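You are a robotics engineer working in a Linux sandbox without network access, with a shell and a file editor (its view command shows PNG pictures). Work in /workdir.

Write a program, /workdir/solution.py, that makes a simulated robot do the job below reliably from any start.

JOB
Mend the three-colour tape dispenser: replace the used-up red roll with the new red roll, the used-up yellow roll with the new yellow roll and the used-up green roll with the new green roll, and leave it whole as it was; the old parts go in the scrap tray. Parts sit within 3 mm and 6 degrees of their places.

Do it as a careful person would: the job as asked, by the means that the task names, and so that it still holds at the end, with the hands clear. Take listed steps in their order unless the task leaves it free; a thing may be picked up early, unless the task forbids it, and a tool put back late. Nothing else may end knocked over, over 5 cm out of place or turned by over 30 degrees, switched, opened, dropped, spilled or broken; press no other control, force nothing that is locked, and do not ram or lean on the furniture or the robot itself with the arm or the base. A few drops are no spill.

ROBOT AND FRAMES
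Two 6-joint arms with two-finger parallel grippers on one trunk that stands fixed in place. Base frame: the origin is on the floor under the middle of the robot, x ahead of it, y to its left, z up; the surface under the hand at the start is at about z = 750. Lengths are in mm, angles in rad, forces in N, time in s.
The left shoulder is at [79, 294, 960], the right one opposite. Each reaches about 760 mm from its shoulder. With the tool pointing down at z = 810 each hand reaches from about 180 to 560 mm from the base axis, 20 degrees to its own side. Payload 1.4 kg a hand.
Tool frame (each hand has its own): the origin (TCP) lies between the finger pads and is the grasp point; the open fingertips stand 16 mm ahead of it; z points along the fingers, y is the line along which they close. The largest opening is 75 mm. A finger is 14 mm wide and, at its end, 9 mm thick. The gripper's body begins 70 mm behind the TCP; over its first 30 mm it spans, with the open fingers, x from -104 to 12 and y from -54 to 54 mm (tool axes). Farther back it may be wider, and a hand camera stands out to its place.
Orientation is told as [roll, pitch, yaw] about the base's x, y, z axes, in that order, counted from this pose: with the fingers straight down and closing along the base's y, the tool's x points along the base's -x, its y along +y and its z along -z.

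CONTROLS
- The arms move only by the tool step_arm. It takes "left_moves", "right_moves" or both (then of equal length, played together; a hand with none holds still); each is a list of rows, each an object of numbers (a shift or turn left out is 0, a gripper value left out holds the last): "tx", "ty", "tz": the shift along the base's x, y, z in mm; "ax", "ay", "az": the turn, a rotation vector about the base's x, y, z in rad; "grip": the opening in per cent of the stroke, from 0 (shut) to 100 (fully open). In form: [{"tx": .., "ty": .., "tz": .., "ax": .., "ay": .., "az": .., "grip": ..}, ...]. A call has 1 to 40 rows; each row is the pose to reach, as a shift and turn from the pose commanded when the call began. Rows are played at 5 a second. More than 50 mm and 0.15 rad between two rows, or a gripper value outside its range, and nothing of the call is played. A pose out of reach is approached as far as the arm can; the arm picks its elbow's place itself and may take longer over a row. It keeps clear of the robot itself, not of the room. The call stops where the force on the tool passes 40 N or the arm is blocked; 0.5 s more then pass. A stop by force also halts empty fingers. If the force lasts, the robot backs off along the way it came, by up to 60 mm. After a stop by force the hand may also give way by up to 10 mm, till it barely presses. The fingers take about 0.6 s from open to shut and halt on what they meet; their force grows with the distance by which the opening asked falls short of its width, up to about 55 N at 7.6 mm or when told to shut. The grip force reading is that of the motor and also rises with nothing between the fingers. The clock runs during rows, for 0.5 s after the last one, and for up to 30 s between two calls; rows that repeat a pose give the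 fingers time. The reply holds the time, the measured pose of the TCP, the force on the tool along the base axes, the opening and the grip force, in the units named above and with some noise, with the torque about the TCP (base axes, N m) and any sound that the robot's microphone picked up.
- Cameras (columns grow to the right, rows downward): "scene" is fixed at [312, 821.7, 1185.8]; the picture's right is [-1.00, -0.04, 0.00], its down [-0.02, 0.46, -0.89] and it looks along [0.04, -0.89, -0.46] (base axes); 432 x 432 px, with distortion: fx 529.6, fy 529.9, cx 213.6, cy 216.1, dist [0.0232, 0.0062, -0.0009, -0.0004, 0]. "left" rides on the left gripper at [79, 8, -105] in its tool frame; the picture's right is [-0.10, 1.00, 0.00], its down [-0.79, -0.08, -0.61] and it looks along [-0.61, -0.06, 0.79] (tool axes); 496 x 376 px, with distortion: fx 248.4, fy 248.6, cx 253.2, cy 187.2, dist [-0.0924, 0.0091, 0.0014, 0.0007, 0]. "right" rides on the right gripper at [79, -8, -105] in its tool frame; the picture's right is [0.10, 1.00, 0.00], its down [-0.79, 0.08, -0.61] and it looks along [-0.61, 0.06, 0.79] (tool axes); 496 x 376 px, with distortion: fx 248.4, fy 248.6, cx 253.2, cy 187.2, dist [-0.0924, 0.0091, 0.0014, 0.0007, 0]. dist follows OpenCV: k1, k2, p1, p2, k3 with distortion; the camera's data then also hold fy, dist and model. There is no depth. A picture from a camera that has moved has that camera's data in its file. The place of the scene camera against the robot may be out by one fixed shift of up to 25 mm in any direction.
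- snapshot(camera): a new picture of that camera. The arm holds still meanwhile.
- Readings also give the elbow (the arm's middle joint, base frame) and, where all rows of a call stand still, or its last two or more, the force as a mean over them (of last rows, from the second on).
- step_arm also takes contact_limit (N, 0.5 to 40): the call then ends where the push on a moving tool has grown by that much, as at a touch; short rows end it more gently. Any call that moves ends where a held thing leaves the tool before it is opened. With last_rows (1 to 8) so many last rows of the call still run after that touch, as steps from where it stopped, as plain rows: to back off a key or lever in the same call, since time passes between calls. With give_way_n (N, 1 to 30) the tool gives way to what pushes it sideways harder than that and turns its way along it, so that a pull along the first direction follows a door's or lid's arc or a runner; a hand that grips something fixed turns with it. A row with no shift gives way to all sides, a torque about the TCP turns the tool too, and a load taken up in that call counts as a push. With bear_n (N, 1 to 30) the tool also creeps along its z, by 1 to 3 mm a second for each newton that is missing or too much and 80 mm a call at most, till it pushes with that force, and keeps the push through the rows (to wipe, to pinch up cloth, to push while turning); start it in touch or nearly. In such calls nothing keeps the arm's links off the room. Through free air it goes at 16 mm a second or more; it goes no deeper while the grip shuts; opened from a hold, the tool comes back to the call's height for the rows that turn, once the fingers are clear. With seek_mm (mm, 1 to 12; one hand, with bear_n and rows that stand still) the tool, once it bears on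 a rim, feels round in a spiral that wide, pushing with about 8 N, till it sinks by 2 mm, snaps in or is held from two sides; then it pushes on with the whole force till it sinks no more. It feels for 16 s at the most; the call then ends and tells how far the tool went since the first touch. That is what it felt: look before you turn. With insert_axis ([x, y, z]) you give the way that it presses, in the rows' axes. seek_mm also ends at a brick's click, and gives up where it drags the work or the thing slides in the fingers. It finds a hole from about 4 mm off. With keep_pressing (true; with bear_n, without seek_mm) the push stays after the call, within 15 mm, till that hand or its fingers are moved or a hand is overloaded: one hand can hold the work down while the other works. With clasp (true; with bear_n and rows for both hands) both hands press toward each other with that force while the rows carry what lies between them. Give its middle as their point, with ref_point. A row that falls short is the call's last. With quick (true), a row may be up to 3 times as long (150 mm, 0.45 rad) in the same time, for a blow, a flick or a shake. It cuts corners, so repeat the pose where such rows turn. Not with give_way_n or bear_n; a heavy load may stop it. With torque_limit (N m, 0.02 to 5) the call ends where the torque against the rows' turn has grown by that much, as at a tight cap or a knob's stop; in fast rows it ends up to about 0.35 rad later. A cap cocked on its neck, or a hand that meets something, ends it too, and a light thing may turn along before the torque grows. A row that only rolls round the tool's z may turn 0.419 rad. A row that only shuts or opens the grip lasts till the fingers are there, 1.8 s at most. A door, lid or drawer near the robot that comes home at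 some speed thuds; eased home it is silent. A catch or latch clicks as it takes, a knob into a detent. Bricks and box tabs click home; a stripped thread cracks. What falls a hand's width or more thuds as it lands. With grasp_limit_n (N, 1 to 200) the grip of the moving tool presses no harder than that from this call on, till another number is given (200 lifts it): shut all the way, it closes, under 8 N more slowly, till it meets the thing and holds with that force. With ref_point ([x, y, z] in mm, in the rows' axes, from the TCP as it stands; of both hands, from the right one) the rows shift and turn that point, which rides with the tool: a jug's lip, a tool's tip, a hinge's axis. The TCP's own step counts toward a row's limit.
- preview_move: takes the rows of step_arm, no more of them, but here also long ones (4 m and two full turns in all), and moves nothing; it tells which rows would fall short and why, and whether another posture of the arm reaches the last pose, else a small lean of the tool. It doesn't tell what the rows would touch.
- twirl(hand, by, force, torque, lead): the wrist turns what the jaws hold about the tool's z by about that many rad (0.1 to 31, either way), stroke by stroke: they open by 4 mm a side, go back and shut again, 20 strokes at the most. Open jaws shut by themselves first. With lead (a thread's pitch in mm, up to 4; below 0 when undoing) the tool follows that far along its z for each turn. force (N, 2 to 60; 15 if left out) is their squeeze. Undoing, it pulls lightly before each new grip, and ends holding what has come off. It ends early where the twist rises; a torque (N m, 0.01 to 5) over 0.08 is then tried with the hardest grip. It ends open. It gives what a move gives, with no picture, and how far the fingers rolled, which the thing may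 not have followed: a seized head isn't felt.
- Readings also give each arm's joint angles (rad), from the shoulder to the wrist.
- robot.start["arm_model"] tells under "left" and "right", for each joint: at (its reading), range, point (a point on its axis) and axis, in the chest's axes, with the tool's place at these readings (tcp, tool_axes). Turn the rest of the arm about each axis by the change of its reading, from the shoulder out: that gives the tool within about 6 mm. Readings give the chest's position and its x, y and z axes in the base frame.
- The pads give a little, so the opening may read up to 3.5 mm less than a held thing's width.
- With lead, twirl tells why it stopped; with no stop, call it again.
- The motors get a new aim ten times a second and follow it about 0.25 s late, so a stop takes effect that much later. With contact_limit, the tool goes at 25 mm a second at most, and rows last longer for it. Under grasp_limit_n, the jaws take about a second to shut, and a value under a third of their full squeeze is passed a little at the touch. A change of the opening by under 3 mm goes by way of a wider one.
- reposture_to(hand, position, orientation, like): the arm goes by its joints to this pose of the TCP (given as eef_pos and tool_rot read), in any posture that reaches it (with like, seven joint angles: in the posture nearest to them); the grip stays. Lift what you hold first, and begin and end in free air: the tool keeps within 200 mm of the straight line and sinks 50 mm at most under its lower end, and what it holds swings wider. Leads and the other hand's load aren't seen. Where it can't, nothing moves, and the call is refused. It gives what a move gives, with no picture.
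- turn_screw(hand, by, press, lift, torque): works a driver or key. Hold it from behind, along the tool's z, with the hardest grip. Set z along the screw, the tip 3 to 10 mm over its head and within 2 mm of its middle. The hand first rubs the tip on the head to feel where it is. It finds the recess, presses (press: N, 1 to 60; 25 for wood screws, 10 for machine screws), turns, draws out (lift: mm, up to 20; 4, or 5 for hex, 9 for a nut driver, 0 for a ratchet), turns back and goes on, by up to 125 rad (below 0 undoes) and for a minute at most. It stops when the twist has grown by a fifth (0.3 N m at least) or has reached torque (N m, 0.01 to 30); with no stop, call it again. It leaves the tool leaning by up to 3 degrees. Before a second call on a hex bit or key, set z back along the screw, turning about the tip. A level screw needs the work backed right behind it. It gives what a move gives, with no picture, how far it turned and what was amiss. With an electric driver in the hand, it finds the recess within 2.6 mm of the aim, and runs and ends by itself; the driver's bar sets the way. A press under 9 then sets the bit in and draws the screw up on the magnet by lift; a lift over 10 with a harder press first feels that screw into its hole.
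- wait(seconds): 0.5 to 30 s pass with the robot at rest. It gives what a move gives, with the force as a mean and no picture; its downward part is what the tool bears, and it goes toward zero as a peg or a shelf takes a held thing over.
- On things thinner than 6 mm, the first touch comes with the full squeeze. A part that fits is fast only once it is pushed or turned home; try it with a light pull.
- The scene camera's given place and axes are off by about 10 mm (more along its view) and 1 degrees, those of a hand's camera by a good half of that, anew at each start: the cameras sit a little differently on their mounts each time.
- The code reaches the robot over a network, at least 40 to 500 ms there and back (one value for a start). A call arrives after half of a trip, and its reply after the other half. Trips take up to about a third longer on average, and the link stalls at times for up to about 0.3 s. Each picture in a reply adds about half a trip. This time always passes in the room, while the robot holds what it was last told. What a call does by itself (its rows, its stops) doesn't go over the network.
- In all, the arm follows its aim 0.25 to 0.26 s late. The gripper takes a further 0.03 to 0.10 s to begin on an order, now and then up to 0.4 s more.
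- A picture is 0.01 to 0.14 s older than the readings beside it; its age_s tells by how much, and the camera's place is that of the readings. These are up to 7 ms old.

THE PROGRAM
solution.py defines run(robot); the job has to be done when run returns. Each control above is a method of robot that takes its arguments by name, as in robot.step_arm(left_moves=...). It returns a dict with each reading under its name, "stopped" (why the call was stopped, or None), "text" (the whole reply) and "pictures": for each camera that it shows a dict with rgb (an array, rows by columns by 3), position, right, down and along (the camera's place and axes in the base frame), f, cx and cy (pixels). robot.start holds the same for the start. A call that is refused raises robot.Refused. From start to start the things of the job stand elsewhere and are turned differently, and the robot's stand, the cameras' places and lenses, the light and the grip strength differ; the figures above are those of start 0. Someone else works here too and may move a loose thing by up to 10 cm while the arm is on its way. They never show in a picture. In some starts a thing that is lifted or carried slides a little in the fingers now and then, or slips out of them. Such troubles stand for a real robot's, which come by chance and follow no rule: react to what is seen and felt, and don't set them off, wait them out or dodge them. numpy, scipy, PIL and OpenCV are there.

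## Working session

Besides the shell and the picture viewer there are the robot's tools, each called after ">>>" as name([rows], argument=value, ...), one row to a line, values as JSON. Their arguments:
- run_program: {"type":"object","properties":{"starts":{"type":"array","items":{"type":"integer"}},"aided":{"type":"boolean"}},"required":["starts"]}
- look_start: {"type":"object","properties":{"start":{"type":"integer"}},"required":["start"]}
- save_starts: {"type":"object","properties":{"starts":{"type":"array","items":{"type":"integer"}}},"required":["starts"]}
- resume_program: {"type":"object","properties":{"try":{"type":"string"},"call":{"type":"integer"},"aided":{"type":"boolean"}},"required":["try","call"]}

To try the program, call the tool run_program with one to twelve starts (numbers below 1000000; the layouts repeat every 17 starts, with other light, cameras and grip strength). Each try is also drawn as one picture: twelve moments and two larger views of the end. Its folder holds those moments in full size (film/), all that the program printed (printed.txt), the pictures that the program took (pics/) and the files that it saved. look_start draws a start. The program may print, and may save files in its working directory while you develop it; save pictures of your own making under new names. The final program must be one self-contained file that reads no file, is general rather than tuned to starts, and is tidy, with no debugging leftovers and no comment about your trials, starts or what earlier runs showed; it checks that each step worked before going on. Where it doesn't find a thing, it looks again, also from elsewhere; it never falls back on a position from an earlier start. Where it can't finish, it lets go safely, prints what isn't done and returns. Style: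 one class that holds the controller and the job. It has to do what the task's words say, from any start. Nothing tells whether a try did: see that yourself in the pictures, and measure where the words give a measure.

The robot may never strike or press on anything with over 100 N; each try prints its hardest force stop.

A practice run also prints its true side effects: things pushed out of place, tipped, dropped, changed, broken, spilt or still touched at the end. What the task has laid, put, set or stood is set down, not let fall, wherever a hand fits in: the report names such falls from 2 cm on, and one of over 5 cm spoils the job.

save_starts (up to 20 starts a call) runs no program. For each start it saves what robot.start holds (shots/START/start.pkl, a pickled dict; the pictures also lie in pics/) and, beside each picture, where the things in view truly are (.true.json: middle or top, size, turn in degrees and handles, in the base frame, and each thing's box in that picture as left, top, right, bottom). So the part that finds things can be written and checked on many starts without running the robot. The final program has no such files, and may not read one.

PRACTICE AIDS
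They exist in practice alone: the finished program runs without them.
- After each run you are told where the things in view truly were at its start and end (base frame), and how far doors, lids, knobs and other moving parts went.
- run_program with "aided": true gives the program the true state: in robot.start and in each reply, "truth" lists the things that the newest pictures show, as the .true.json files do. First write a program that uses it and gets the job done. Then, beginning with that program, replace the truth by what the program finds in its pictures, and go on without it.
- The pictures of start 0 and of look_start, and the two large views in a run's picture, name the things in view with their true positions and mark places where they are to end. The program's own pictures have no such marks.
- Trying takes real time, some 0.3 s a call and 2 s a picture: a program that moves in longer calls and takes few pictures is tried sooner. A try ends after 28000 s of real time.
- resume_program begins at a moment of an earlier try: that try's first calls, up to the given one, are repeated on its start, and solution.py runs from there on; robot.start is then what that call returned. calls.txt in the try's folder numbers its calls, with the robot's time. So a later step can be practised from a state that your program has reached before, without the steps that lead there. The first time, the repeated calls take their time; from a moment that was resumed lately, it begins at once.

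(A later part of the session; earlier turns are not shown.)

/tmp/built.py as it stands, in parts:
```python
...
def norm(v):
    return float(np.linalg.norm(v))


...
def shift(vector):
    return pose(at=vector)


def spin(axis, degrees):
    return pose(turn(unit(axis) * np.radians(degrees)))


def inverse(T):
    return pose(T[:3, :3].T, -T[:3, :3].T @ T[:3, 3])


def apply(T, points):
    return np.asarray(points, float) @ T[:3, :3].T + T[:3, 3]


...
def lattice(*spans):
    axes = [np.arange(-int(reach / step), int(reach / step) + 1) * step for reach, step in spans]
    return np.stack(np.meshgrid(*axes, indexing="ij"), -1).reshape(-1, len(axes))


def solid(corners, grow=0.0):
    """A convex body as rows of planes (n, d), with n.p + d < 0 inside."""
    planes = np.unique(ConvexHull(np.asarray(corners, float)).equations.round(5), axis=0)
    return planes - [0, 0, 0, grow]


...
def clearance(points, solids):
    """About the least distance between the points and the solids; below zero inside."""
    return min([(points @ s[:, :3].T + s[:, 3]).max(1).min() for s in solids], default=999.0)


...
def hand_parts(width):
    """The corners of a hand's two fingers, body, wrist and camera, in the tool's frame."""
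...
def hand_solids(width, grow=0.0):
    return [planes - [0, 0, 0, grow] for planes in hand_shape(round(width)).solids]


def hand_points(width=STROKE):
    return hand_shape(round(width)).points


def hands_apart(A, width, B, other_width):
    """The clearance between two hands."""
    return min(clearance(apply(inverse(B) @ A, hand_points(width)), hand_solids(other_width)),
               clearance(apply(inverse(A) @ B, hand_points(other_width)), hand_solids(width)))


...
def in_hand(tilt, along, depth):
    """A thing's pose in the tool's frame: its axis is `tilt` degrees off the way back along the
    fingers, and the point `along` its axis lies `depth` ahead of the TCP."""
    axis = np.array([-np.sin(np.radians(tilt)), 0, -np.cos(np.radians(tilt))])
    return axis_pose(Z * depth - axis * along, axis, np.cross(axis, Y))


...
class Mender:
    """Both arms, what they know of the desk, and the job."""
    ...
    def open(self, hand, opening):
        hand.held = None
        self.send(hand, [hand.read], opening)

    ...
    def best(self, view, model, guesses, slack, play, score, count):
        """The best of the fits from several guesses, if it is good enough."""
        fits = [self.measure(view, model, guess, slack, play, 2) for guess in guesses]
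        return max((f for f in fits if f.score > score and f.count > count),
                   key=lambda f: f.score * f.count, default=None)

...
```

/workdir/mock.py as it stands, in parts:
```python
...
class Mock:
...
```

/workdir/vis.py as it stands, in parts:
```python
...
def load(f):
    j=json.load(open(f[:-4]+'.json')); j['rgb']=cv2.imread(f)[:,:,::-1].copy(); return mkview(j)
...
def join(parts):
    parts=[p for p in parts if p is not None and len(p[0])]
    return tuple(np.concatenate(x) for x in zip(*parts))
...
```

```bash
cd /workdir && cat > t_guard2.py <<'E'
from mock import *
rows=pickle.load(open('/tmp/guard.pkl','rb'));m=Mender(Mock(0))
N='f1 f2 body wrist cam'.split()
def table(A,w,B,v):
    o={}
    pa,pb=hand_parts(w),hand_parts(v)
    for i in range(5):
        for j in range(5):
            if i<2 and j<2: continue
            def pts(p):
                lo,hi=p.min(0),p.max(0);return p if len(p)>8 else lo+(lattice((1,.2),(1,.2),(1,.2))+1)/2*(hi-lo)
            o[N[i],N[j]]=min(clearance(apply(inverse(B)@A,pts(pa[i])),[solid(pb[j])]),clearance(apply(inverse(A)@B,pts(pb[j])),[solid(pa[i])]))
    return ' '.join(f'L{a}-R{b}:{d:.0f}' for (a,b),d in sorted(o.items(),key=lambda x:x[1])[:4])
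seen=set()
for r in rows:
    rel=inverse(r[4])@r[3]
    key=(r[0],r[1]//12,r[2])
    if key in seen or not(r[2] or (r[0][5:8]=='023' and hands_apart(r[3],r[5],r[4],r[6])<1.5)): continue
    seen.add(key)
    print(r[0][5:],r[1],r[2],table(r[3],r[5],r[4],r[6]),'Lcam in R',apply(rel,(79,8,-105)).round(),'Rcam in L',apply(inverse(rel),(79,-8,-105)).round())
E
python3 t_guard2.py
```

```text
023_start0 43 False Lf1-Rbody:23 Lbody-Rbody:25 Lbody-Rf2:34 Lf2-Rbody:36 Lcam in R [ 77.  71. 118.] Rcam in L [ -81. -124.    9.]
023_start0 115 False Lbody-Rf2:30 Lf1-Rbody:30 Lbody-Rbody:39 Lf2-Rbody:39 Lcam in R [ 47.  47. 126.] Rcam in L [ -55. -114.   52.]
023_start0 174 False Lf1-Rbody:31 Lbody-Rbody:31 Lf2-Rbody:36 Lbody-Rf2:40 Lcam in R [ 59.  71. 130.] Rcam in L [ -89. -117.   30.]
023_start0 341 True Lcam-Rbody:16 Lbody-Rbody:19 Lbody-Rf2:21 Lf2-Rbody:22 Lcam in R [ -37.   85. -107.] Rcam in L [ 77. 112.   2.]
023_start1 40 False Lcam-Rbody:-8 Lcam-Rf2:6 Lcam-Rwrist:21 Lcam-Rcam:25 Lcam in R [ 19.  60. -56.] Rcam in L [133.  89. -72.]
023_start1 48 False Lcam-Rbody:-1 Lcam-Rwrist:10 Lbody-Rf2:16 Lcam-Rf2:18 Lcam in R [ -0.  60. -98.] Rcam in L [ 93.  98. -54.]
023_start1 103 True Lbody-Rbody:10 Lcam-Rbody:12 Lf1-Rbody:14 Lbody-Rf1:15 Lcam in R [ -63.  -77. -103.] Rcam in L [  50. -119.  -16.]
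023_start1 113 False Lcam-Rbody:0 Lcam-Rwrist:23 Lcam-Rf1:32 Lcam-Rcam:35 Lcam in R [-45. -72. -58.] Rcam in L [ 116. -112.  -28.]
023_start1 155 False Lcam-Rbody:-4 Lcam-Rf2:9 Lcam-Rwrist:23 Lbody-Rf2:24 Lcam in R [ 11.  65. -54.] Rcam in L [138.  93. -60.]
023_start1 156 False Lcam-Rbody:-3 Lcam-Rf2:15 Lcam-Rwrist:16 Lcam-Rcam:24 Lcam in R [  1.  68. -75.] Rcam in L [118.  98. -50.]
023_start1 211 True Lcam-Rbody:14 Lbody-Rf2:16 Lbody-Rbody:17 Lcam-Rwrist:23 Lcam in R [ -25.   78. -109.] Rcam in L [ 79. 106. -12.]
023_start1 215 False Lcam-Rbody:13 Lbody-Rf2:17 Lbody-Rbody:18 Lcam-Rwrist:23 Lcam in R [ -26.   78. -108.] Rcam in L [ 81. 108. -14.]
023_start1 216 False Lcam-Rbody:13 Lbody-Rf2:13 Lbody-Rbody:18 Lcam-Rwrist:23 Lcam in R [ -25.   78. -108.] Rcam in L [ 80. 107. -14.]
023_start1 268 False Lcam-Rbody:-7 Lcam-Rf2:6 Lcam-Rwrist:23 Lcam-Rcam:28 Lcam in R [  8.  63. -50.] Rcam in L [125. 105. -67.]
023_start1 276 False Lcam-Rbody:-1 Lcam-Rwrist:8 Lbody-Rf2:18 Lcam-Rcam:19 Lcam in R [-12.  62. -95.] Rcam in L [ 82. 109. -50.]
023_start10 37 False Lcam-Rbody:-2 Lcam-Rf2:11 Lbody-Rf2:27 Lcam-Rwrist:27 Lcam in R [  1.  70. -49.] Rcam in L [149.  88. -42.]
023_start10 49 False Lcam-Rbody:1 Lcam-Rwrist:16 Lcam-Rf2:22 Lbody-Rf2:24 Lcam in R [-19.  70. -88.] Rcam in L [110. 100. -25.]
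023_start13 48 False Lf1-Rbody:33 Lbody-Rbody:34 Lf2-Rbody:40 Lbody-Rf2:45 Lcam in R [ 59.  73. 131.] Rcam in L [ -79. -118.   43.]
023_start13 156 False Lf1-Rbody:30 Lbody-Rbody:34 Lf2-Rbody:40 Lbody-Rf2:44 Lcam in R [ 58.  76. 128.] Rcam in L [ -77. -119.   41.]
023_start13 268 False Lf1-Rbody:33 Lbody-Rbody:37 Lf2-Rbody:40 Lbody-Rf2:45 Lcam in R [ 59.  76. 129.] Rcam in L [ -76. -118.   44.]
023_start13 319 True Lcam-Rbody:17 Lbody-Rbody:19 Lbody-Rf1:19 Lf1-Rbody:27 Lcam in R [-44. -86. -99.] Rcam in L [  73. -111.  -22.]
023_start3 44 False Lcam-Rbody:8 Lcam-Rwrist:21 Lcam-Rf2:26 Lbody-Rf2:26 Lcam in R [ -2.  75. -93.] Rcam in L [103.  99. -36.]
023_start3 97 True Lbody-Rbody:20 Lf2-Rbody:23 Lbody-Rf2:24 Lcam-Rbody:24 Lcam in R [ -31.   89. -113.] Rcam in L [ 76. 111.  -0.]
023_start3 102 False Lbody-Rf2:19 Lbody-Rbody:21 Lf2-Rbody:23 Lcam-Rbody:23 Lcam in R [ -34.   88. -113.] Rcam in L [ 76. 113.   0.]
023_start3 178 False Lcam-Rbody:12 Lcam-Rwrist:25 Lbody-Rbody:26 Lbody-Rf2:29 Lcam in R [-16.  80. -98.] Rcam in L [ 98. 104. -20.]
023_start3 234 True Lcam-Rbody:15 Lbody-Rbody:16 Lbody-Rf2:18 Lf2-Rbody:22 Lcam in R [ -36.   82. -109.] Rcam in L [ 77. 108.   2.]
023_start3 237 False Lcam-Rbody:14 Lbody-Rbody:16 Lbody-Rf2:18 Lf2-Rbody:21 Lcam in R [ -37.   81. -109.] Rcam in L [ 77. 108.   1.]
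023_start3 293 False Lcam-Rbody:13 Lcam-Rwrist:26 Lbody-Rbody:28 Lbody-Rf2:29 Lcam in R [-13.  81. -98.] Rcam in L [ 99. 102. -20.]
023_start3 348 True Lcam-Rbody:15 Lbody-Rbody:15 Lbody-Rf2:16 Lf2-Rbody:23 Lcam in R [ -36.   81. -108.] Rcam in L [ 78. 108.   1.]
023_start3 351 False Lcam-Rbody:14 Lbody-Rbody:15 Lbody-Rf2:16 Lf2-Rbody:23 Lcam in R [ -35.   80. -107.] Rcam in L [ 78. 108.  -1.]
023_start8 42 False Lcam-Rbody:-0 Lcam-Rf2:12 Lcam-Rwrist:22 Lbody-Rf2:27 Lcam in R [  8.  70. -55.] Rcam in L [131.  99. -53.]
023_start8 103 False Lcam-Rbody:10 Lbody-Rf2:12 Lbody-Rbody:14 Lcam-Rwrist:21 Lcam in R [ -33.   74. -107.] Rcam in L [ 69. 113. -14.]
023_start8 152 False Lcam-Rbody:-1 Lcam-Rf2:10 Lbody-Rf2:24 Lcam-Rwrist:26 Lcam in R [ 13.  69. -51.] Rcam in L [151.  77. -48.]
023_start8 156 False Lcam-Rbody:-0 Lcam-Rwrist:17 Lcam-Rf2:19 Lbody-Rf2:22 Lcam in R [ -4.  70. -81.] Rcam in L [122.  91. -35.]
023_start8 210 False Lcam-Rbody:15 Lbody-Rf1:16 Lbody-Rbody:19 Lf1-Rbody:25 Lcam in R [-56. -81. -97.] Rcam in L [  75. -105.   -1.]
023_start8 265 False Lcam-Rbody:1 Lcam-Rf2:11 Lbody-Rf2:26 Lcam-Rwrist:27 Lcam in R [ 12.  72. -51.] Rcam in L [152.  79. -46.]
```

```bash
cd /workdir && cat > t_guard3.py <<'E'
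from mock import *
rows=pickle.load(open('/tmp/guard.pkl','rb'))
rel=np.array([inverse(r[4])@r[3] for r in rows]);lim=np.array([r[2] for r in rows])
res=[]
for x in range(-80,20,5):
  for z in range(-160,-20,5):
    p=np.array([x,0,z,1.]);d=np.linalg.norm((rel@p)[:,:3]-p[:3],axis=1)
    res.append((d[lim].std(),x,z,d[lim].mean(),np.sort(d[~lim])[[0,5,10,20,40]].round()))
for r in sorted(res,key=lambda r:r[0]+max(0,r[3]-r[4][2])*.3)[:10]: print(r)
E
python3 t_guard3.py
```

```text
(np.float64(3.450072086224401), -5, -75, np.float64(103.23209702278835), array([ 95.,  97.,  98.,  99., 101.]))
(np.float64(3.485448715469366), -15, -95, np.float64(133.4055044186719), array([126., 127., 128., 130., 132.]))
(np.float64(3.4838883064864206), -15, -105, np.float64(144.4662188457371), array([137., 138., 139., 140., 142.]))
(np.float64(3.5262717254991958), -20, -100, np.float64(143.3589927473708), array([136., 137., 138., 140., 142.]))
(np.float64(3.534888970392988), -20, -110, np.float64(154.3425287225878), array([147., 148., 149., 151., 153.]))
(np.float64(3.4881080082740388), -15, -115, np.float64(155.55219660734448), array([148., 149., 150., 151., 153.]))
(np.float64(3.468028625829318), -10, -80, np.float64(112.62129488157954), array([105., 106., 107., 109., 111.]))
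(np.float64(3.5481019188423266), -20, -120, np.float64(165.36014272534135), array([158., 159., 160., 161., 163.]))
(np.float64(3.4940367595211406), -10, -70, np.float64(101.5456025574671), array([ 94.,  95.,  96.,  98., 101.]))
(np.float64(3.4490711508836105), -10, -90, np.float64(123.72603113908389), array([116., 118., 118., 119., 121.]))
```

```bash
cd /workdir && cat > t_pairs.py <<'E'
from mock import *
def parts(A,w,B,v):
    f=999;b=999;c=999
    for (P,wp),(Q,wq) in (((A,w),(B,v)),((B,v),(A,w))):
        rel=inverse(Q)@P;pts=apply(rel,hand_points(wp));S=hand_solids(wq)
        p=hand_parts(wp)[2];lo,hi=p.min(0),p.max(0);body=apply(rel,lo+(lattice((1,.2),(1,.2),(1,1))+1)/2*(hi-lo))
        f=min(f,clearance(pts,S[:2]));b=min(b,clearance(body,S[2:3]));c=min(c,clearance(pts,S[2:]))
    return f,b,c
m=Mender(Mock(0))
for lt,al in((-55,-4),(-61,-2),(-67,-1),(-67,-4),(-74,1),(-74,-2),(-80,2),(113,-1)):
    o=f'{lt:4},{al:2}'
    for rt in (38,31,24,17,9,0,-9,-18):
        own=inverse(in_hand(rt,0,12));best=None
        for k,T in enumerate(ROLLED@inverse(in_hand(lt,al,9))):
            if abs(T[:3,1]@own[:3,1])<.5:
                f,b,c=np.min([parts(own,53,T,54+s) for s in(0,14)],0)
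                sc=min(f,b-20,c,8)
                if best is None or sc>best[0]: best=sc,f,b,k*5,c
        o+=f' |{rt:3}: f{best[1]:2.0f} b{best[2]:2.0f} c{best[4]:2.0f} {best[3]:3}'
    print(o)
E
python3 t_pairs.py
```

```text
 -55,-4 | 38: f-4 b18 c-10  65 | 31: f-3 b16 c-12  70 | 24: f 4 b11 c-9  90 | 17: f 2 b14 c-8  85 |  9: f-0 b14 c-5  85 |  0: f-4 b17 c-3 110 | -9: f-5 b17 c 1 105 |-18: f-4 b21 c-2 120
 -61,-2 | 38: f-4 b12 c-5  80 | 31: f-2 b17 c-5  75 | 24: f 4 b17 c-1 275 | 17: f 4 b20 c-0 280 |  9: f-0 b20 c 2  85 |  0: f-1 b21 c 4  80 | -9: f-4 b22 c 7 105 |-18: f-4 b27 c10 120
 -67,-1 | 38: f-2 b20 c 0 285 | 31: f-1 b25 c 0  70 | 24: f 4 b21 c 2  80 | 17: f 7 b25 c10  80 |  9: f 5 b28 c 7  75 |  0: f 1 b22 c 8 285 | -9: f-4 b29 c18 250 |-18: f-4 b32 c23 120
 -67,-4 | 38: f 0 b23 c 2  75 | 31: f 2 b21 c 0 280 | 24: f 8 b22 c 5  90 | 17: f 7 b28 c 8 280 |  9: f 6 b30 c 6 285 |  0: f 3 b24 c 5 290 | -9: f-2 b18 c 8 285 |-18: f-4 b21 c14 270
 -74, 1 | 38: f 1 b22 c15  80 | 31: f 2 b24 c14  80 | 24: f 8 b26 c18 270 | 17: f 8 b29 c18  85 |  9: f 7 b37 c11  70 |  0: f 4 b31 c11 295 | -9: f-2 b24 c11  75 |-18: f-4 b22 c21  90
 -74,-2 | 38: f 2 b24 c14 280 | 31: f 5 b23 c17  85 | 24: f 9 b27 c19  90 | 17: f 8 b33 c14  80 |  9: f 8 b35 c17  80 |  0: f 6 b34 c10  65 | -9: f 0 b20 c 4  65 |-18: f-3 b33 c26 255
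 -80, 2 | 38: f 3 b23 c23  85 | 31: f10 b26 c19  95 | 24: f 9 b29 c23  90 | 17: f 8 b36 c26  80 |  9: f 8 b39 c23  80 |  0: f 6 b41 c13  65 | -9: f 2 b25 c 7 295 |-18: f-4 b33 c30 105
 113,-1 | 38: f 2 b21 c 6 285 | 31: f 6 b26 c10  80 | 24: f 5 b31 c14 275 | 17: f 4 b38 c23 100 |  9: f 3 b24 c24 250 |  0: f-2 b39 c27 270 | -9: f-2 b36 c20 270 |-18: f-4 b38 c25  75
```

```bash
cd /workdir && ls runs/023_start1/ runs/023_start1/dbg | head -150 | tr '\n' ' '; ./L 23:1 | sed -n '/thread green/,$p' | head -40
```

```text
runs/023_start1/: calls.pkl calls.txt dbg film film.png log.txt pics printed.txt solution.py  runs/023_start1/dbg: 000_l.jpg 000_l.pkl 000_r.jpg 000_r.pkl 003_r.jpg 003_r.pkl 005_r.jpg 005_r.pkl 007_r.jpg 007_r.pkl 010_r.jpg 010_r.pkl 012_r.jpg 012_r.pkl 014_l.jpg 014_l.pkl 016_l.jpg 016_l.pkl 018_l.jpg 018_l.pkl 020_l.jpg 020_l.pkl 022_l.jpg 022_l.pkl 024_l.jpg 024_l.pkl 034_l.jpg 034_l.pkl 037_l.jpg 037_l.pkl 039_r.jpg 039_r.pkl 042_r.jpg 042_r.pkl 057_l.jpg 057_l.pkl 061_l.jpg 061_l.pkl 068_l.jpg 068_l.pkl 071_r.jpg 071_r.pkl 074_r.jpg 074_r.pkl 085_r.jpg 085_r.pkl 092_r.jpg 092_r.pkl 094_r.jpg 094_r.pkl 096_l.jpg 096_l.pkl 099_l.jpg 099_l.pkl 109_l.jpg 109_l.pkl 111_r.jpg 111_r.pkl 114_r.jpg 114_r.pkl 120_l.jpg 120_l.pkl 124_l.jpg 124_l.pkl 127_l.jpg 127_l.pkl 139_l.jpg 139_l.pkl 142_l.jpg 142_l.pkl 149_l.jpg 149_l.pkl 152_l.jpg 152_l.pkl 154_r.jpg 154_r.pkl 157_r.jpg 157_r.pkl 166_l.jpg 166_l.pkl 169_l.jpg 169_l.pkl 176_l.jpg 176_l.pkl 179_r.jpg 179_r.pkl 182_r.jpg 182_r.pkl 193_r.jpg 193_r.pkl 200_r.jpg 200_r.pkl 203_r.jpg 203_r.pkl 205_l.jpg 205_l.pkl 208_l.jpg 208_l.pkl 218_l.jpg 218_l.pkl 220_r.jpg 220_r.pkl 223_r.jpg 223_r.pkl 230_l.jpg 230_l.pkl 234_l.jpg 234_l.pkl 237_l.jpg 237_l.pkl 248_l.jpg 248_l.pkl 252_l.jpg 252_l.pkl 262_l.jpg 262_l.pkl 265_l.jpg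 265_l.pkl 267_r.jpg 267_r.pkl 270_r.jpg 270_r.pkl 279_l.jpg 279_l.pkl 284_l.jpg 284_l.pkl 291_l.jpg 291_l.pkl 294_r.jpg 294_r.pkl 297_r.jpg 297_r.pkl 308_r.jpg 308_r.pkl 320_r.jpg 320_r.pkl 335_r.jpg 335_r.pkl [291 t488] == thread green
[294 t495]   held spindle of the green roll 0.91/51 [ 1.7 -0.1 30.4] ax[-40   1 -92] was [ 4.7 -0.  28.1] ax[-40   0 -91] w 28.6
[294 t495]   measure v294 0.91/177 [ 374.5 -425.8  757.7] ax[  1   1 100] off [-5.7 -1.   2.4] 0.9deg
[296 t497]   approach right to 29 err [-0.  -0.7  0.4] q3 2.25
[297 t497]   held spindle of the green roll 0.82/46 [ 1.4 -0.1 30.7] ax[-41   0 -91] was [ 1.7 -0.1 30.4] ax[-40   0 -92] w 28.6
[297 t497]   measure v297 0.82/124 [ 374.5 -425.9  758.1] ax[  0   1 100] off [-0.  -0.1  0.3] 0.8deg
[304 t505]   approach right to 1 err [ 1.3  0.5 -1.1] q3 2.30
[306 t507] == seat green
[306 t507] == pick right new green roll
[308 t509]   measure v308 0.80/132 [ 370.9 -424.9  758.3] ax[  0   0 100] off [-3.6  1.   0.2] 0.3deg
[312 t515]   approach right to 0 err [ 0.3 -0.5  0.8] q3 2.32
[313 t520]   shut right for 54.0 w 57.6 False other moved 
[313 t520] RECOVER the right hand closed to 57.6 mm at the new green roll
[313 t520]   truth [('ribbed spindle', [369.0, -430.0, 774.0], 174), ('green roll', [368.0, -429.0, 760.0], 0), ('used-up red roll', [464.0, 126.0, 771.0], 90), ('used-up
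[318 t527]   holds [(None, 59.3), (None, 69.1)]
[318 t527] == seat green
[318 t527] == pick right new green roll
[320 t529]   measure v320 0.82/136 [ 372.3 -426.3  758.1] ax[  0   0 100] off [ 1.4 -1.4 -0.2] 0.4deg
[324 t534]   approach right to 0 err [ 0.8 -1.1  1.1] q3 2.31
[327 t537]   settle right 3 calls err [ 1.1 -0.8  0.9] 0.5deg True
[328 t543]   shut right for 54.0 w 57.4 False other moved 
[328 t543] RECOVER the right hand closed to 57.4 mm at the new green roll
[328 t543]   truth [('ribbed spindle', [369.0, -431.0, 774.0], 174), ('green roll', [368.0, -430.0, 760.0], 0), ('used-up red roll', [464.0, 126.0, 771.0], 90), ('used-up
[333 t550]   holds [(None, 71.3), (None, 69.4)]
[333 t550] == seat green
[333 t550] == pick right new green roll
[335 t552]   measure v335 0.84/138 [ 373.3 -427.2  758.2] ax[  0   0 100] off [ 1.  -0.9  0.2] 0.0deg
[339 t558]   approach right to 0 err [-0.5  0.6  1.2] q3 2.31
[341 t560]   settle right 2 calls err [-0.1  0.5  0.6] 0.2deg True
[342 t566]   shut right for 54.0 w 56.7 False other moved 
[342 t566] RECOVER the right hand closed to 56.7 mm at the new green roll
[342 t566]   truth [('ribbed spindle', [371.0, -433.0, 774.0], 173), ('green roll', [370.0, -432.0, 760.0], 0), ('used-up red roll', [464.0, 126.0, 771.0], 90), ('used-up
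[347 t572]   holds [(None, 75.1), (None, 68.9)]
[347 t572] == seat green
[347 t572] == pick right new green roll
[349 t574]   measure v349 0.84/139 [ 374.8 -430.2  758.2] ax[  0   0 100] off [ 1.5 -3.1 -0. ] 0.2deg
[353 t580]   approach right to 0 err [0.4 0.1 1.2] q3 2.30
[354 t580]   settle right 1 calls err [0.3 0.  1.1] 0.2deg True
[355 t586]   shut right for 54.0 w 56.3 False other moved 
[355 t586] RECOVER the right hand closed to 56.3 mm at the new green roll
```

```bash
cd /workdir && python3 - <<'E'
import cv2,pickle,numpy as np
a=[pickle.load(open(f'runs/023_start1/dbg/{n}.pkl','rb'))['picture']['rgb'] for n in ('294_r','308_r','003_r','012_r')]
im=np.vstack([np.hstack(a[:2]),np.hstack(a[2:])]);im=cv2.resize(im,None,fx=1.4,fy=1.4,interpolation=cv2.INTER_CUBIC)
cv2.imwrite('/tmp/a.png',im[...,::-1])
b=cv2.imread('runs/023_start1/dbg/bare.png');cv2.imwrite('/tmp/b.png',cv2.resize(b,None,fx=3,fy=3,interpolation=cv2.INTER_NEAREST))
E
```

```text
(no output)
```

View /tmp/a.png

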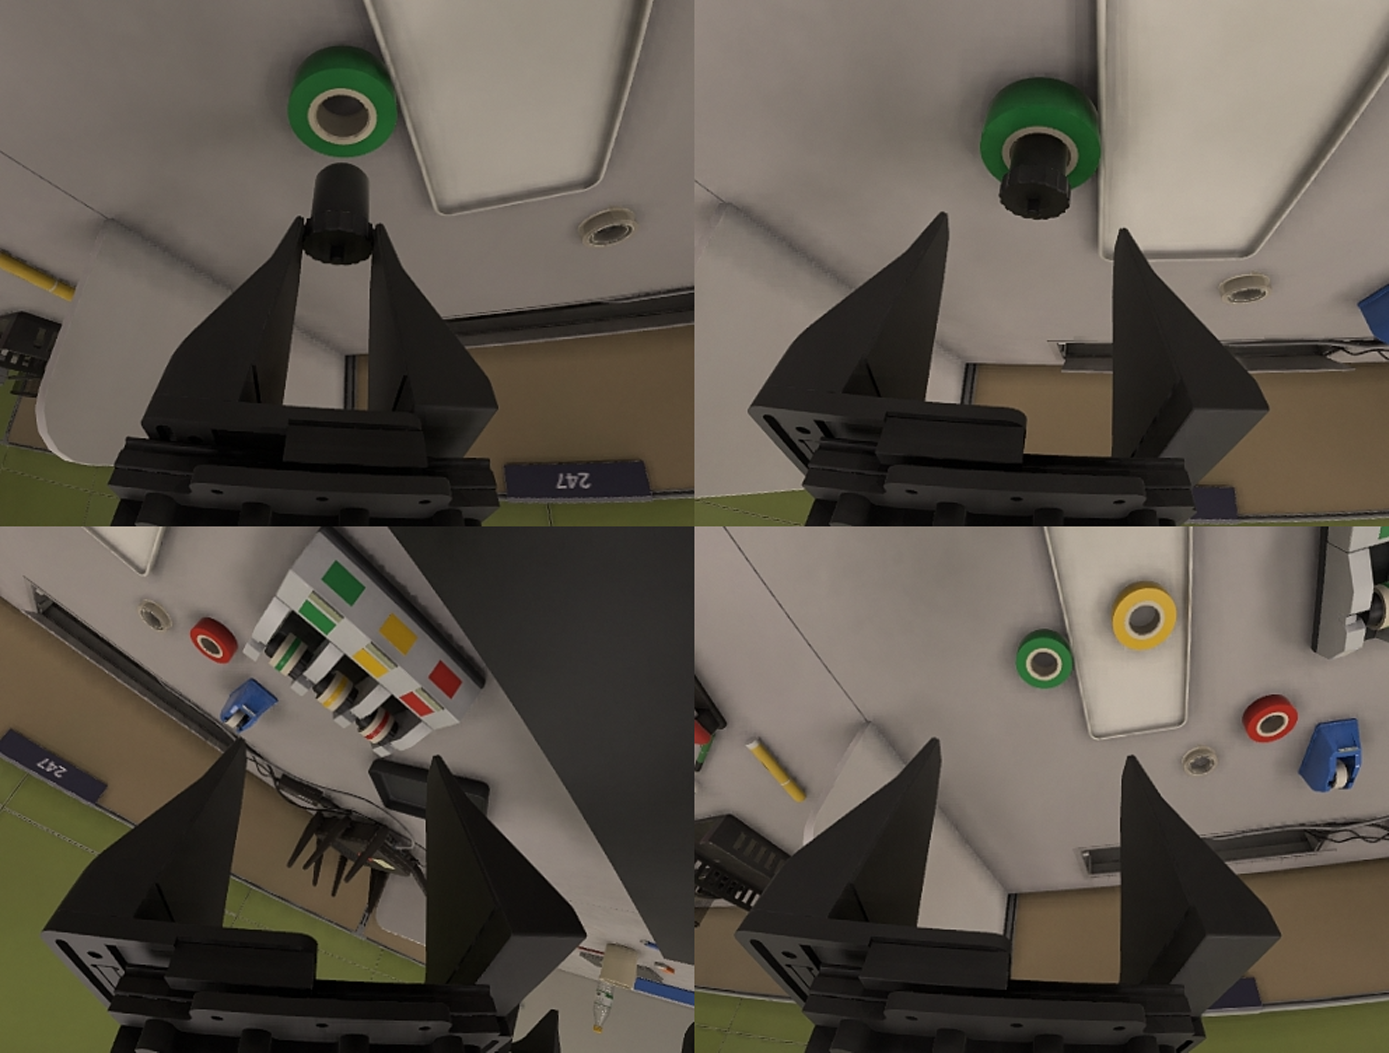

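View /tmp/b.png

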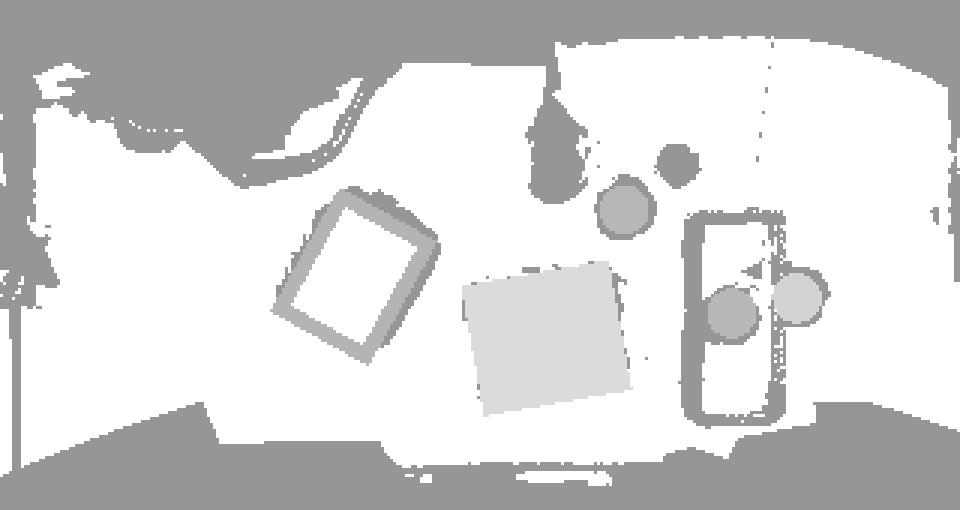

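```bash
cd /workdir && ./L 23:8 | grep -A22 "^\[22[0-9].*== seat yellow" | tail -24; ./C 23:8 228 246; python3 - <<'E'
import pickle
c=pickle.load(open('/workdir/runs/023_start8/calls.pkl','rb'))
print(c[243][1]);print(c[243][2]['text'][:1500])
E
```

```text
[225 t454] == seat yellow
[229 t468]   held new yellow roll 0.94/147 [-0.6 -0.4  8.2] ax[ 95   4 -30] was [-0.1 -0.3  7.3] ax[ 96   0 -29] w 53.3
[231 t471]   approach left to 38 err [-0.2  1.7 -1.9] q3 1.38
[232 t471]   held new yellow roll 0.91/142 [-0.3 -0.2  7.8] ax[ 96   4 -29] was [-0.6 -0.4  8.2] ax[ 96   0 -30] w 53.3
[235 t476]   approach left to 24 err [0.  1.4 0.7] q3 1.39
[239 t481]   approach left to 0 err [ 4.3 -4.  12.7] q3 1.44
[241 t485]   settle left 2 calls err [-2.1 -2.1 -2.2] 1.2deg False
[243 t488]   settle left 2 calls err [-2.1  0.7 -1.9] 0.5deg True
[244 t490] !! step_arm None ["left hand out of reach, approached as far as the arm can: row 1 (row 1: the arm can't take that pose from this posture; short by 0.0 mm and 
[246 t492] == inspect new yellow roll
[246 t492]   measure v246 0.99/68 [384.4  -4.5 795. ] ax[-14  99   1] off [-0.4 -0.2 -0.1] 0.8deg
[247 t497] == draw_spindle green
[247 t497] == search new green roll
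[249 t499]   spot v249 new green roll FOUND [ 296.5 -371.   758.7] ax[  0   1 100] sp None 0.89/147 paint 0.82
[249 t499] == pick left used-up green roll
[256 t516]   approach left to 0 err [-1.1  0.5 -0.2] q3 1.41
[257 t518]   shut left for 34.0 w 33.1 True other moved 
[259 t520]   held used-up green roll 0.94/89 [-1.7 -0.4  9.8] ax[ 91   0 -40] was [ 1.  -0.   8.5] ax[ 92   0 -39] w 33.1
[259 t520]   meeting ('[330. 110. 905.] ax[-35 -35  87]', 'room 3.8 grip', '[ 1.5  0.  27.3] ax[-16   0 -99]', 'q', array([0.2, 0.4, 1.9, 1. , 0.9, 1.1]), array([1. , 0.4
[259 t520] == meet left
[262 t530]   held used-up green roll 0.84/81 [-1.  -0.3  9.1] ax[ 91   1 -41] was [-1.7 -0.4  9.8] ax[ 91   0 -40] w 33.1
[264 t535]   measure v264 0.76/71 [332.4 105.8 911.7] ax[-37 -38  85] off [-0.3 -2.3  2.5] 0.8deg
[266 t539]   approach right to 26 err [ 0.9 -0.5  0.2] q3 1.73
228 t468 l20 [ 50.9 -43.3 -49.8] gNone | L [381.7 -22.4 868.2] F[2 0 0] w53.3 R [ 296.4 -403.3  992.6] F[0 0 1] w11.2 
229 snapshot []
230 t470 l2 [  5.1  -1.  -15.8] gNone | L [386.4 -24.5 850.6] F[ 3 -3 -1] w53.3 R [ 296.5 -403.3  992.6] F[0 0 0] w11.2 
231 t471 l1 [ 0.   1.9 -6.6] gNone | L [386.3 -20.9 842. ] F[-4  3  0] w53.3 R [ 296.4 -403.4  992.6] F[0 1 0] w11.2 
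232 snapshot []
233 t474 l1 [ 2.1 -0.7 -3. ] gNone | L [388.7 -22.9 840.6] F[0 0 0] w53.3 R [ 296.5 -403.3  992.6] F[ 0  0 -1] w11.2 
234 t474 l1 [-0.8  2.  -5.8] gNone | L [386.  -22.2 833.7] F[-4  5 -1] w53.3 R [ 296.4 -403.4  992.6] F[-2  0  0] w11.2 
235 t476 l1 [ 1.9  1.3 -3.9] gNone | L [388.  -19.5 830.4] F[ 0  0 -1] w53.3 R [ 296.5 -403.4  992.6] F[ 0  1 -1] w11.2 
236 t477 l1 [-0.5  2.6 -4.7] gNone | L [391.3 -18.9 825.5] F[ 2 -2  0] w53.3 R [ 296.5 -403.4  992.6] F[ 1  0 -1] w11.2 
237 t478 l1 [-3.8  2.  -4.9] gNone | L [392.1 -19.  823.1] F[ 2 -2  1] w53.3 R [ 296.5 -403.4  992.6] F[0 0 0] w11.2 
238 t479 l2 [-4.6  2.1 -9.5] gNone | L [392.2 -19.4 821.4] F[ 1 -1  2] w53.3 R [ 296.5 -403.4  992.7] F[0 1 0] w11.2 
239 t481 l5 [ -4.8   2.5 -15.8] gNone | L [391.7 -21.  818.6] F[1 1 8] w53.5 R [ 296.5 -403.4  992.7] F[0 0 1] w11.2 
240 t483 l5 [ -4.1   3.1 -13. ] gNone | L [391.5 -21.  817.1] F[ 0  1 11] w53.5 R [ 296.5 -403.3  992.7] F[ 0  0 -1] w11.2 
241 t485 l5 [ -3.9   3.1 -11.5] gNone | L [385.4 -19.9 803.4] F[ 0  0 12] w52.3 R [ 296.5 -403.4  992.7] F[0 0 0] w11.2 
242 t487 l2 [ 2.4 -0.5  2.2] gNone | L [385.3 -19.8 803.3] F[-4  3 11] w52.0 R [ 296.5 -403.4  992.7] F[1 0 0] w11.2 
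243 t488 l2 [ 2.5 -0.6  2.3] gNone | L [385.7 -19.7 803.6] F[ 0  1 11] w52.0 R [ 296.5 -403.4  992.7] F[-1  0  0] w11.2 
244 t490 l1 [0. 0. 0.] g88 | L [386.1 -20.1 806.5] F[1 0 0] w65.8 R [ 296.5 -403.4  992.7] F[1 1 0] w11.2 
245 t492 l6 [-0.   0.  50.3] gNone | L [378.8  -8.7 821.9] F[ 1 -1 -2] w65.9 R [ 296.5 -403.4  992.7] F[0 0 0] w11.2 
246 snapshot []
{'left_moves': [{'tx': 0.0, 'ty': 0.0, 'tz': 0.0, 'ax': 0.0, 'ay': 0.0, 'az': 0.0, 'grip': 88.0}]}
t: 489.6
left_eef_pos: [386.1, -20.1, 806.5]
left_tool_rot: [-0.099, -0.361, -1.386]
left_force: [0.6, -0.3, 0.3]
left_mean force: [0.96, -0.71, 0.48]
left_moment: [0.01, 0.02, 0.02]
left_gripper_width: 65.8
left_gripper_force: 0.0
left_joint angles: [0.724, 0.775, 0.0, 1.443, 0.695, 1.271, -0.646]
left_elbow: [213.4, 162.2, 1146.9]
left hand out of reach, approached as far as the arm can: row 1 (row 1: the arm can't take that pose from this posture; short by 0.0 mm and 0.087 rad)
right_eef_pos: [296.5, -403.4, 992.7]
right_tool_rot: [-0.002, -0.157, -0.368]
right_force: [0.6, 1.0, 0.5]
right_mean force: [-0.29, -0.15, -0.35]
right_moment: [0.01, -0.01, 0.03]
right_gripper_width: 11.2
right_gripper_force: 0.0
right_joint angles: [-0.408, -0.03, 0.0, 1.789, 1.225, 1.566, -0.04]
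right_elbow: [71.0, -305.1, 1223.0]
left joints allow a turn about the tool's z of: [1.396, -2.793]
chest position: [0.1, -0.0, 960.2]
chest axes: [[1.0, 0.0, 0.0], [0.0, 1.0, 0.0], [0.0, 0.0, 1.0]]
```

```bash
cd /workdir && cat > t_room.py <<'E'
from mock import *
walls=DISPENSER_SOLIDS[:14]
for tilt,al in ((113,-1),(119,0),(125,2),(106,-2),(-55,-4),(-61,-2),(-67,-1),(-74,1),(-80,2)):
    o=f'{tilt:4},{al:2}'
    g=in_hand(tilt,al,9)
    for w in (53,66):
      for roll in (0,15,-15):
        T=min((R@inverse(g) for R in ROLLED),key=lambda T:T[2,2])
        T=spin(X,roll)@T
        ok=[s for s in np.arange(-14,14,.5) if clearance(apply(shift(X*s)@T,hand_points(w)),walls)>0.4]
        o+=f' | w{w} r{roll:3}: {min(ok):5} {max(ok):4}' if ok else ' | none'
    print(o)
E
python3 t_room.py
```

```text
 113,-1 | w53 r  0:  -8.5  7.0 | w53 r 15:  -6.0  4.0 | w53 r-15:  -6.0  4.0 | w66 r  0:  -8.5  7.0 | w66 r 15:  -8.5  7.0 | w66 r-15:  -6.0  4.0
 119, 0 | w53 r  0:  -8.5  6.5 | w53 r 15:  -6.0  4.5 | w53 r-15:  -3.5  4.5 | w66 r  0:  -8.5  8.5 | w66 r 15:  -6.0  6.5 | w66 r-15:  -5.5  4.5
 125, 2 | w53 r  0:  -6.5  5.5 | w53 r 15:  -6.5  5.5 | w53 r-15:  -3.0  4.0 | w66 r  0: -10.0  7.0 | w66 r 15:  -6.5  5.5 | w66 r-15:  -3.0  5.5
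 106,-2 | w53 r  0:  -8.5  3.5 | w53 r 15:  -6.5  3.5 | w53 r-15:  -6.5  3.5 | w66 r  0:  -9.0  7.0 | w66 r 15:  -8.5  3.5 | w66 r-15:  -6.5  3.5
 -55,-4 | w53 r  0:  -3.5  8.5 | w53 r 15:  -3.5  8.5 | w53 r-15:  -2.0  5.0 | w66 r  0:  -5.0 12.0 | w66 r 15:  -3.5  8.5 | w66 r-15:  -3.5  5.0
 -61,-2 | w53 r  0:  -4.5 10.5 | w53 r 15:  -2.5  8.0 | w53 r-15:  -2.5  5.5 | w66 r  0:  -6.5 10.5 | w66 r 15:  -4.5  8.0 | w66 r-15:  -2.5  7.5
 -67,-1 | w53 r  0:  -5.0 10.5 | w53 r 15:  -2.0  8.0 | w53 r-15:  -2.0  8.0 | w66 r  0:  -5.0 10.5 | w66 r 15:  -5.0 10.5 | w66 r-15:  -2.0  8.0
 -74, 1 | w53 r  0:  -2.5  9.5 | w53 r 15:  -2.5  7.5 | w53 r-15:  -2.5  7.5 | w66 r  0:  -6.0 10.0 | w66 r 15:  -2.5  9.5 | w66 r-15:  -2.5  7.5
 -80, 2 | w53 r  0:  -2.5  9.0 | w53 r 15:   2.5  8.0 | w53 r-15:   2.5  8.0 | w66 r  0:  -6.5 10.0 | w66 r 15:  -2.5  9.0 | w66 r-15:   2.5  8.0
```

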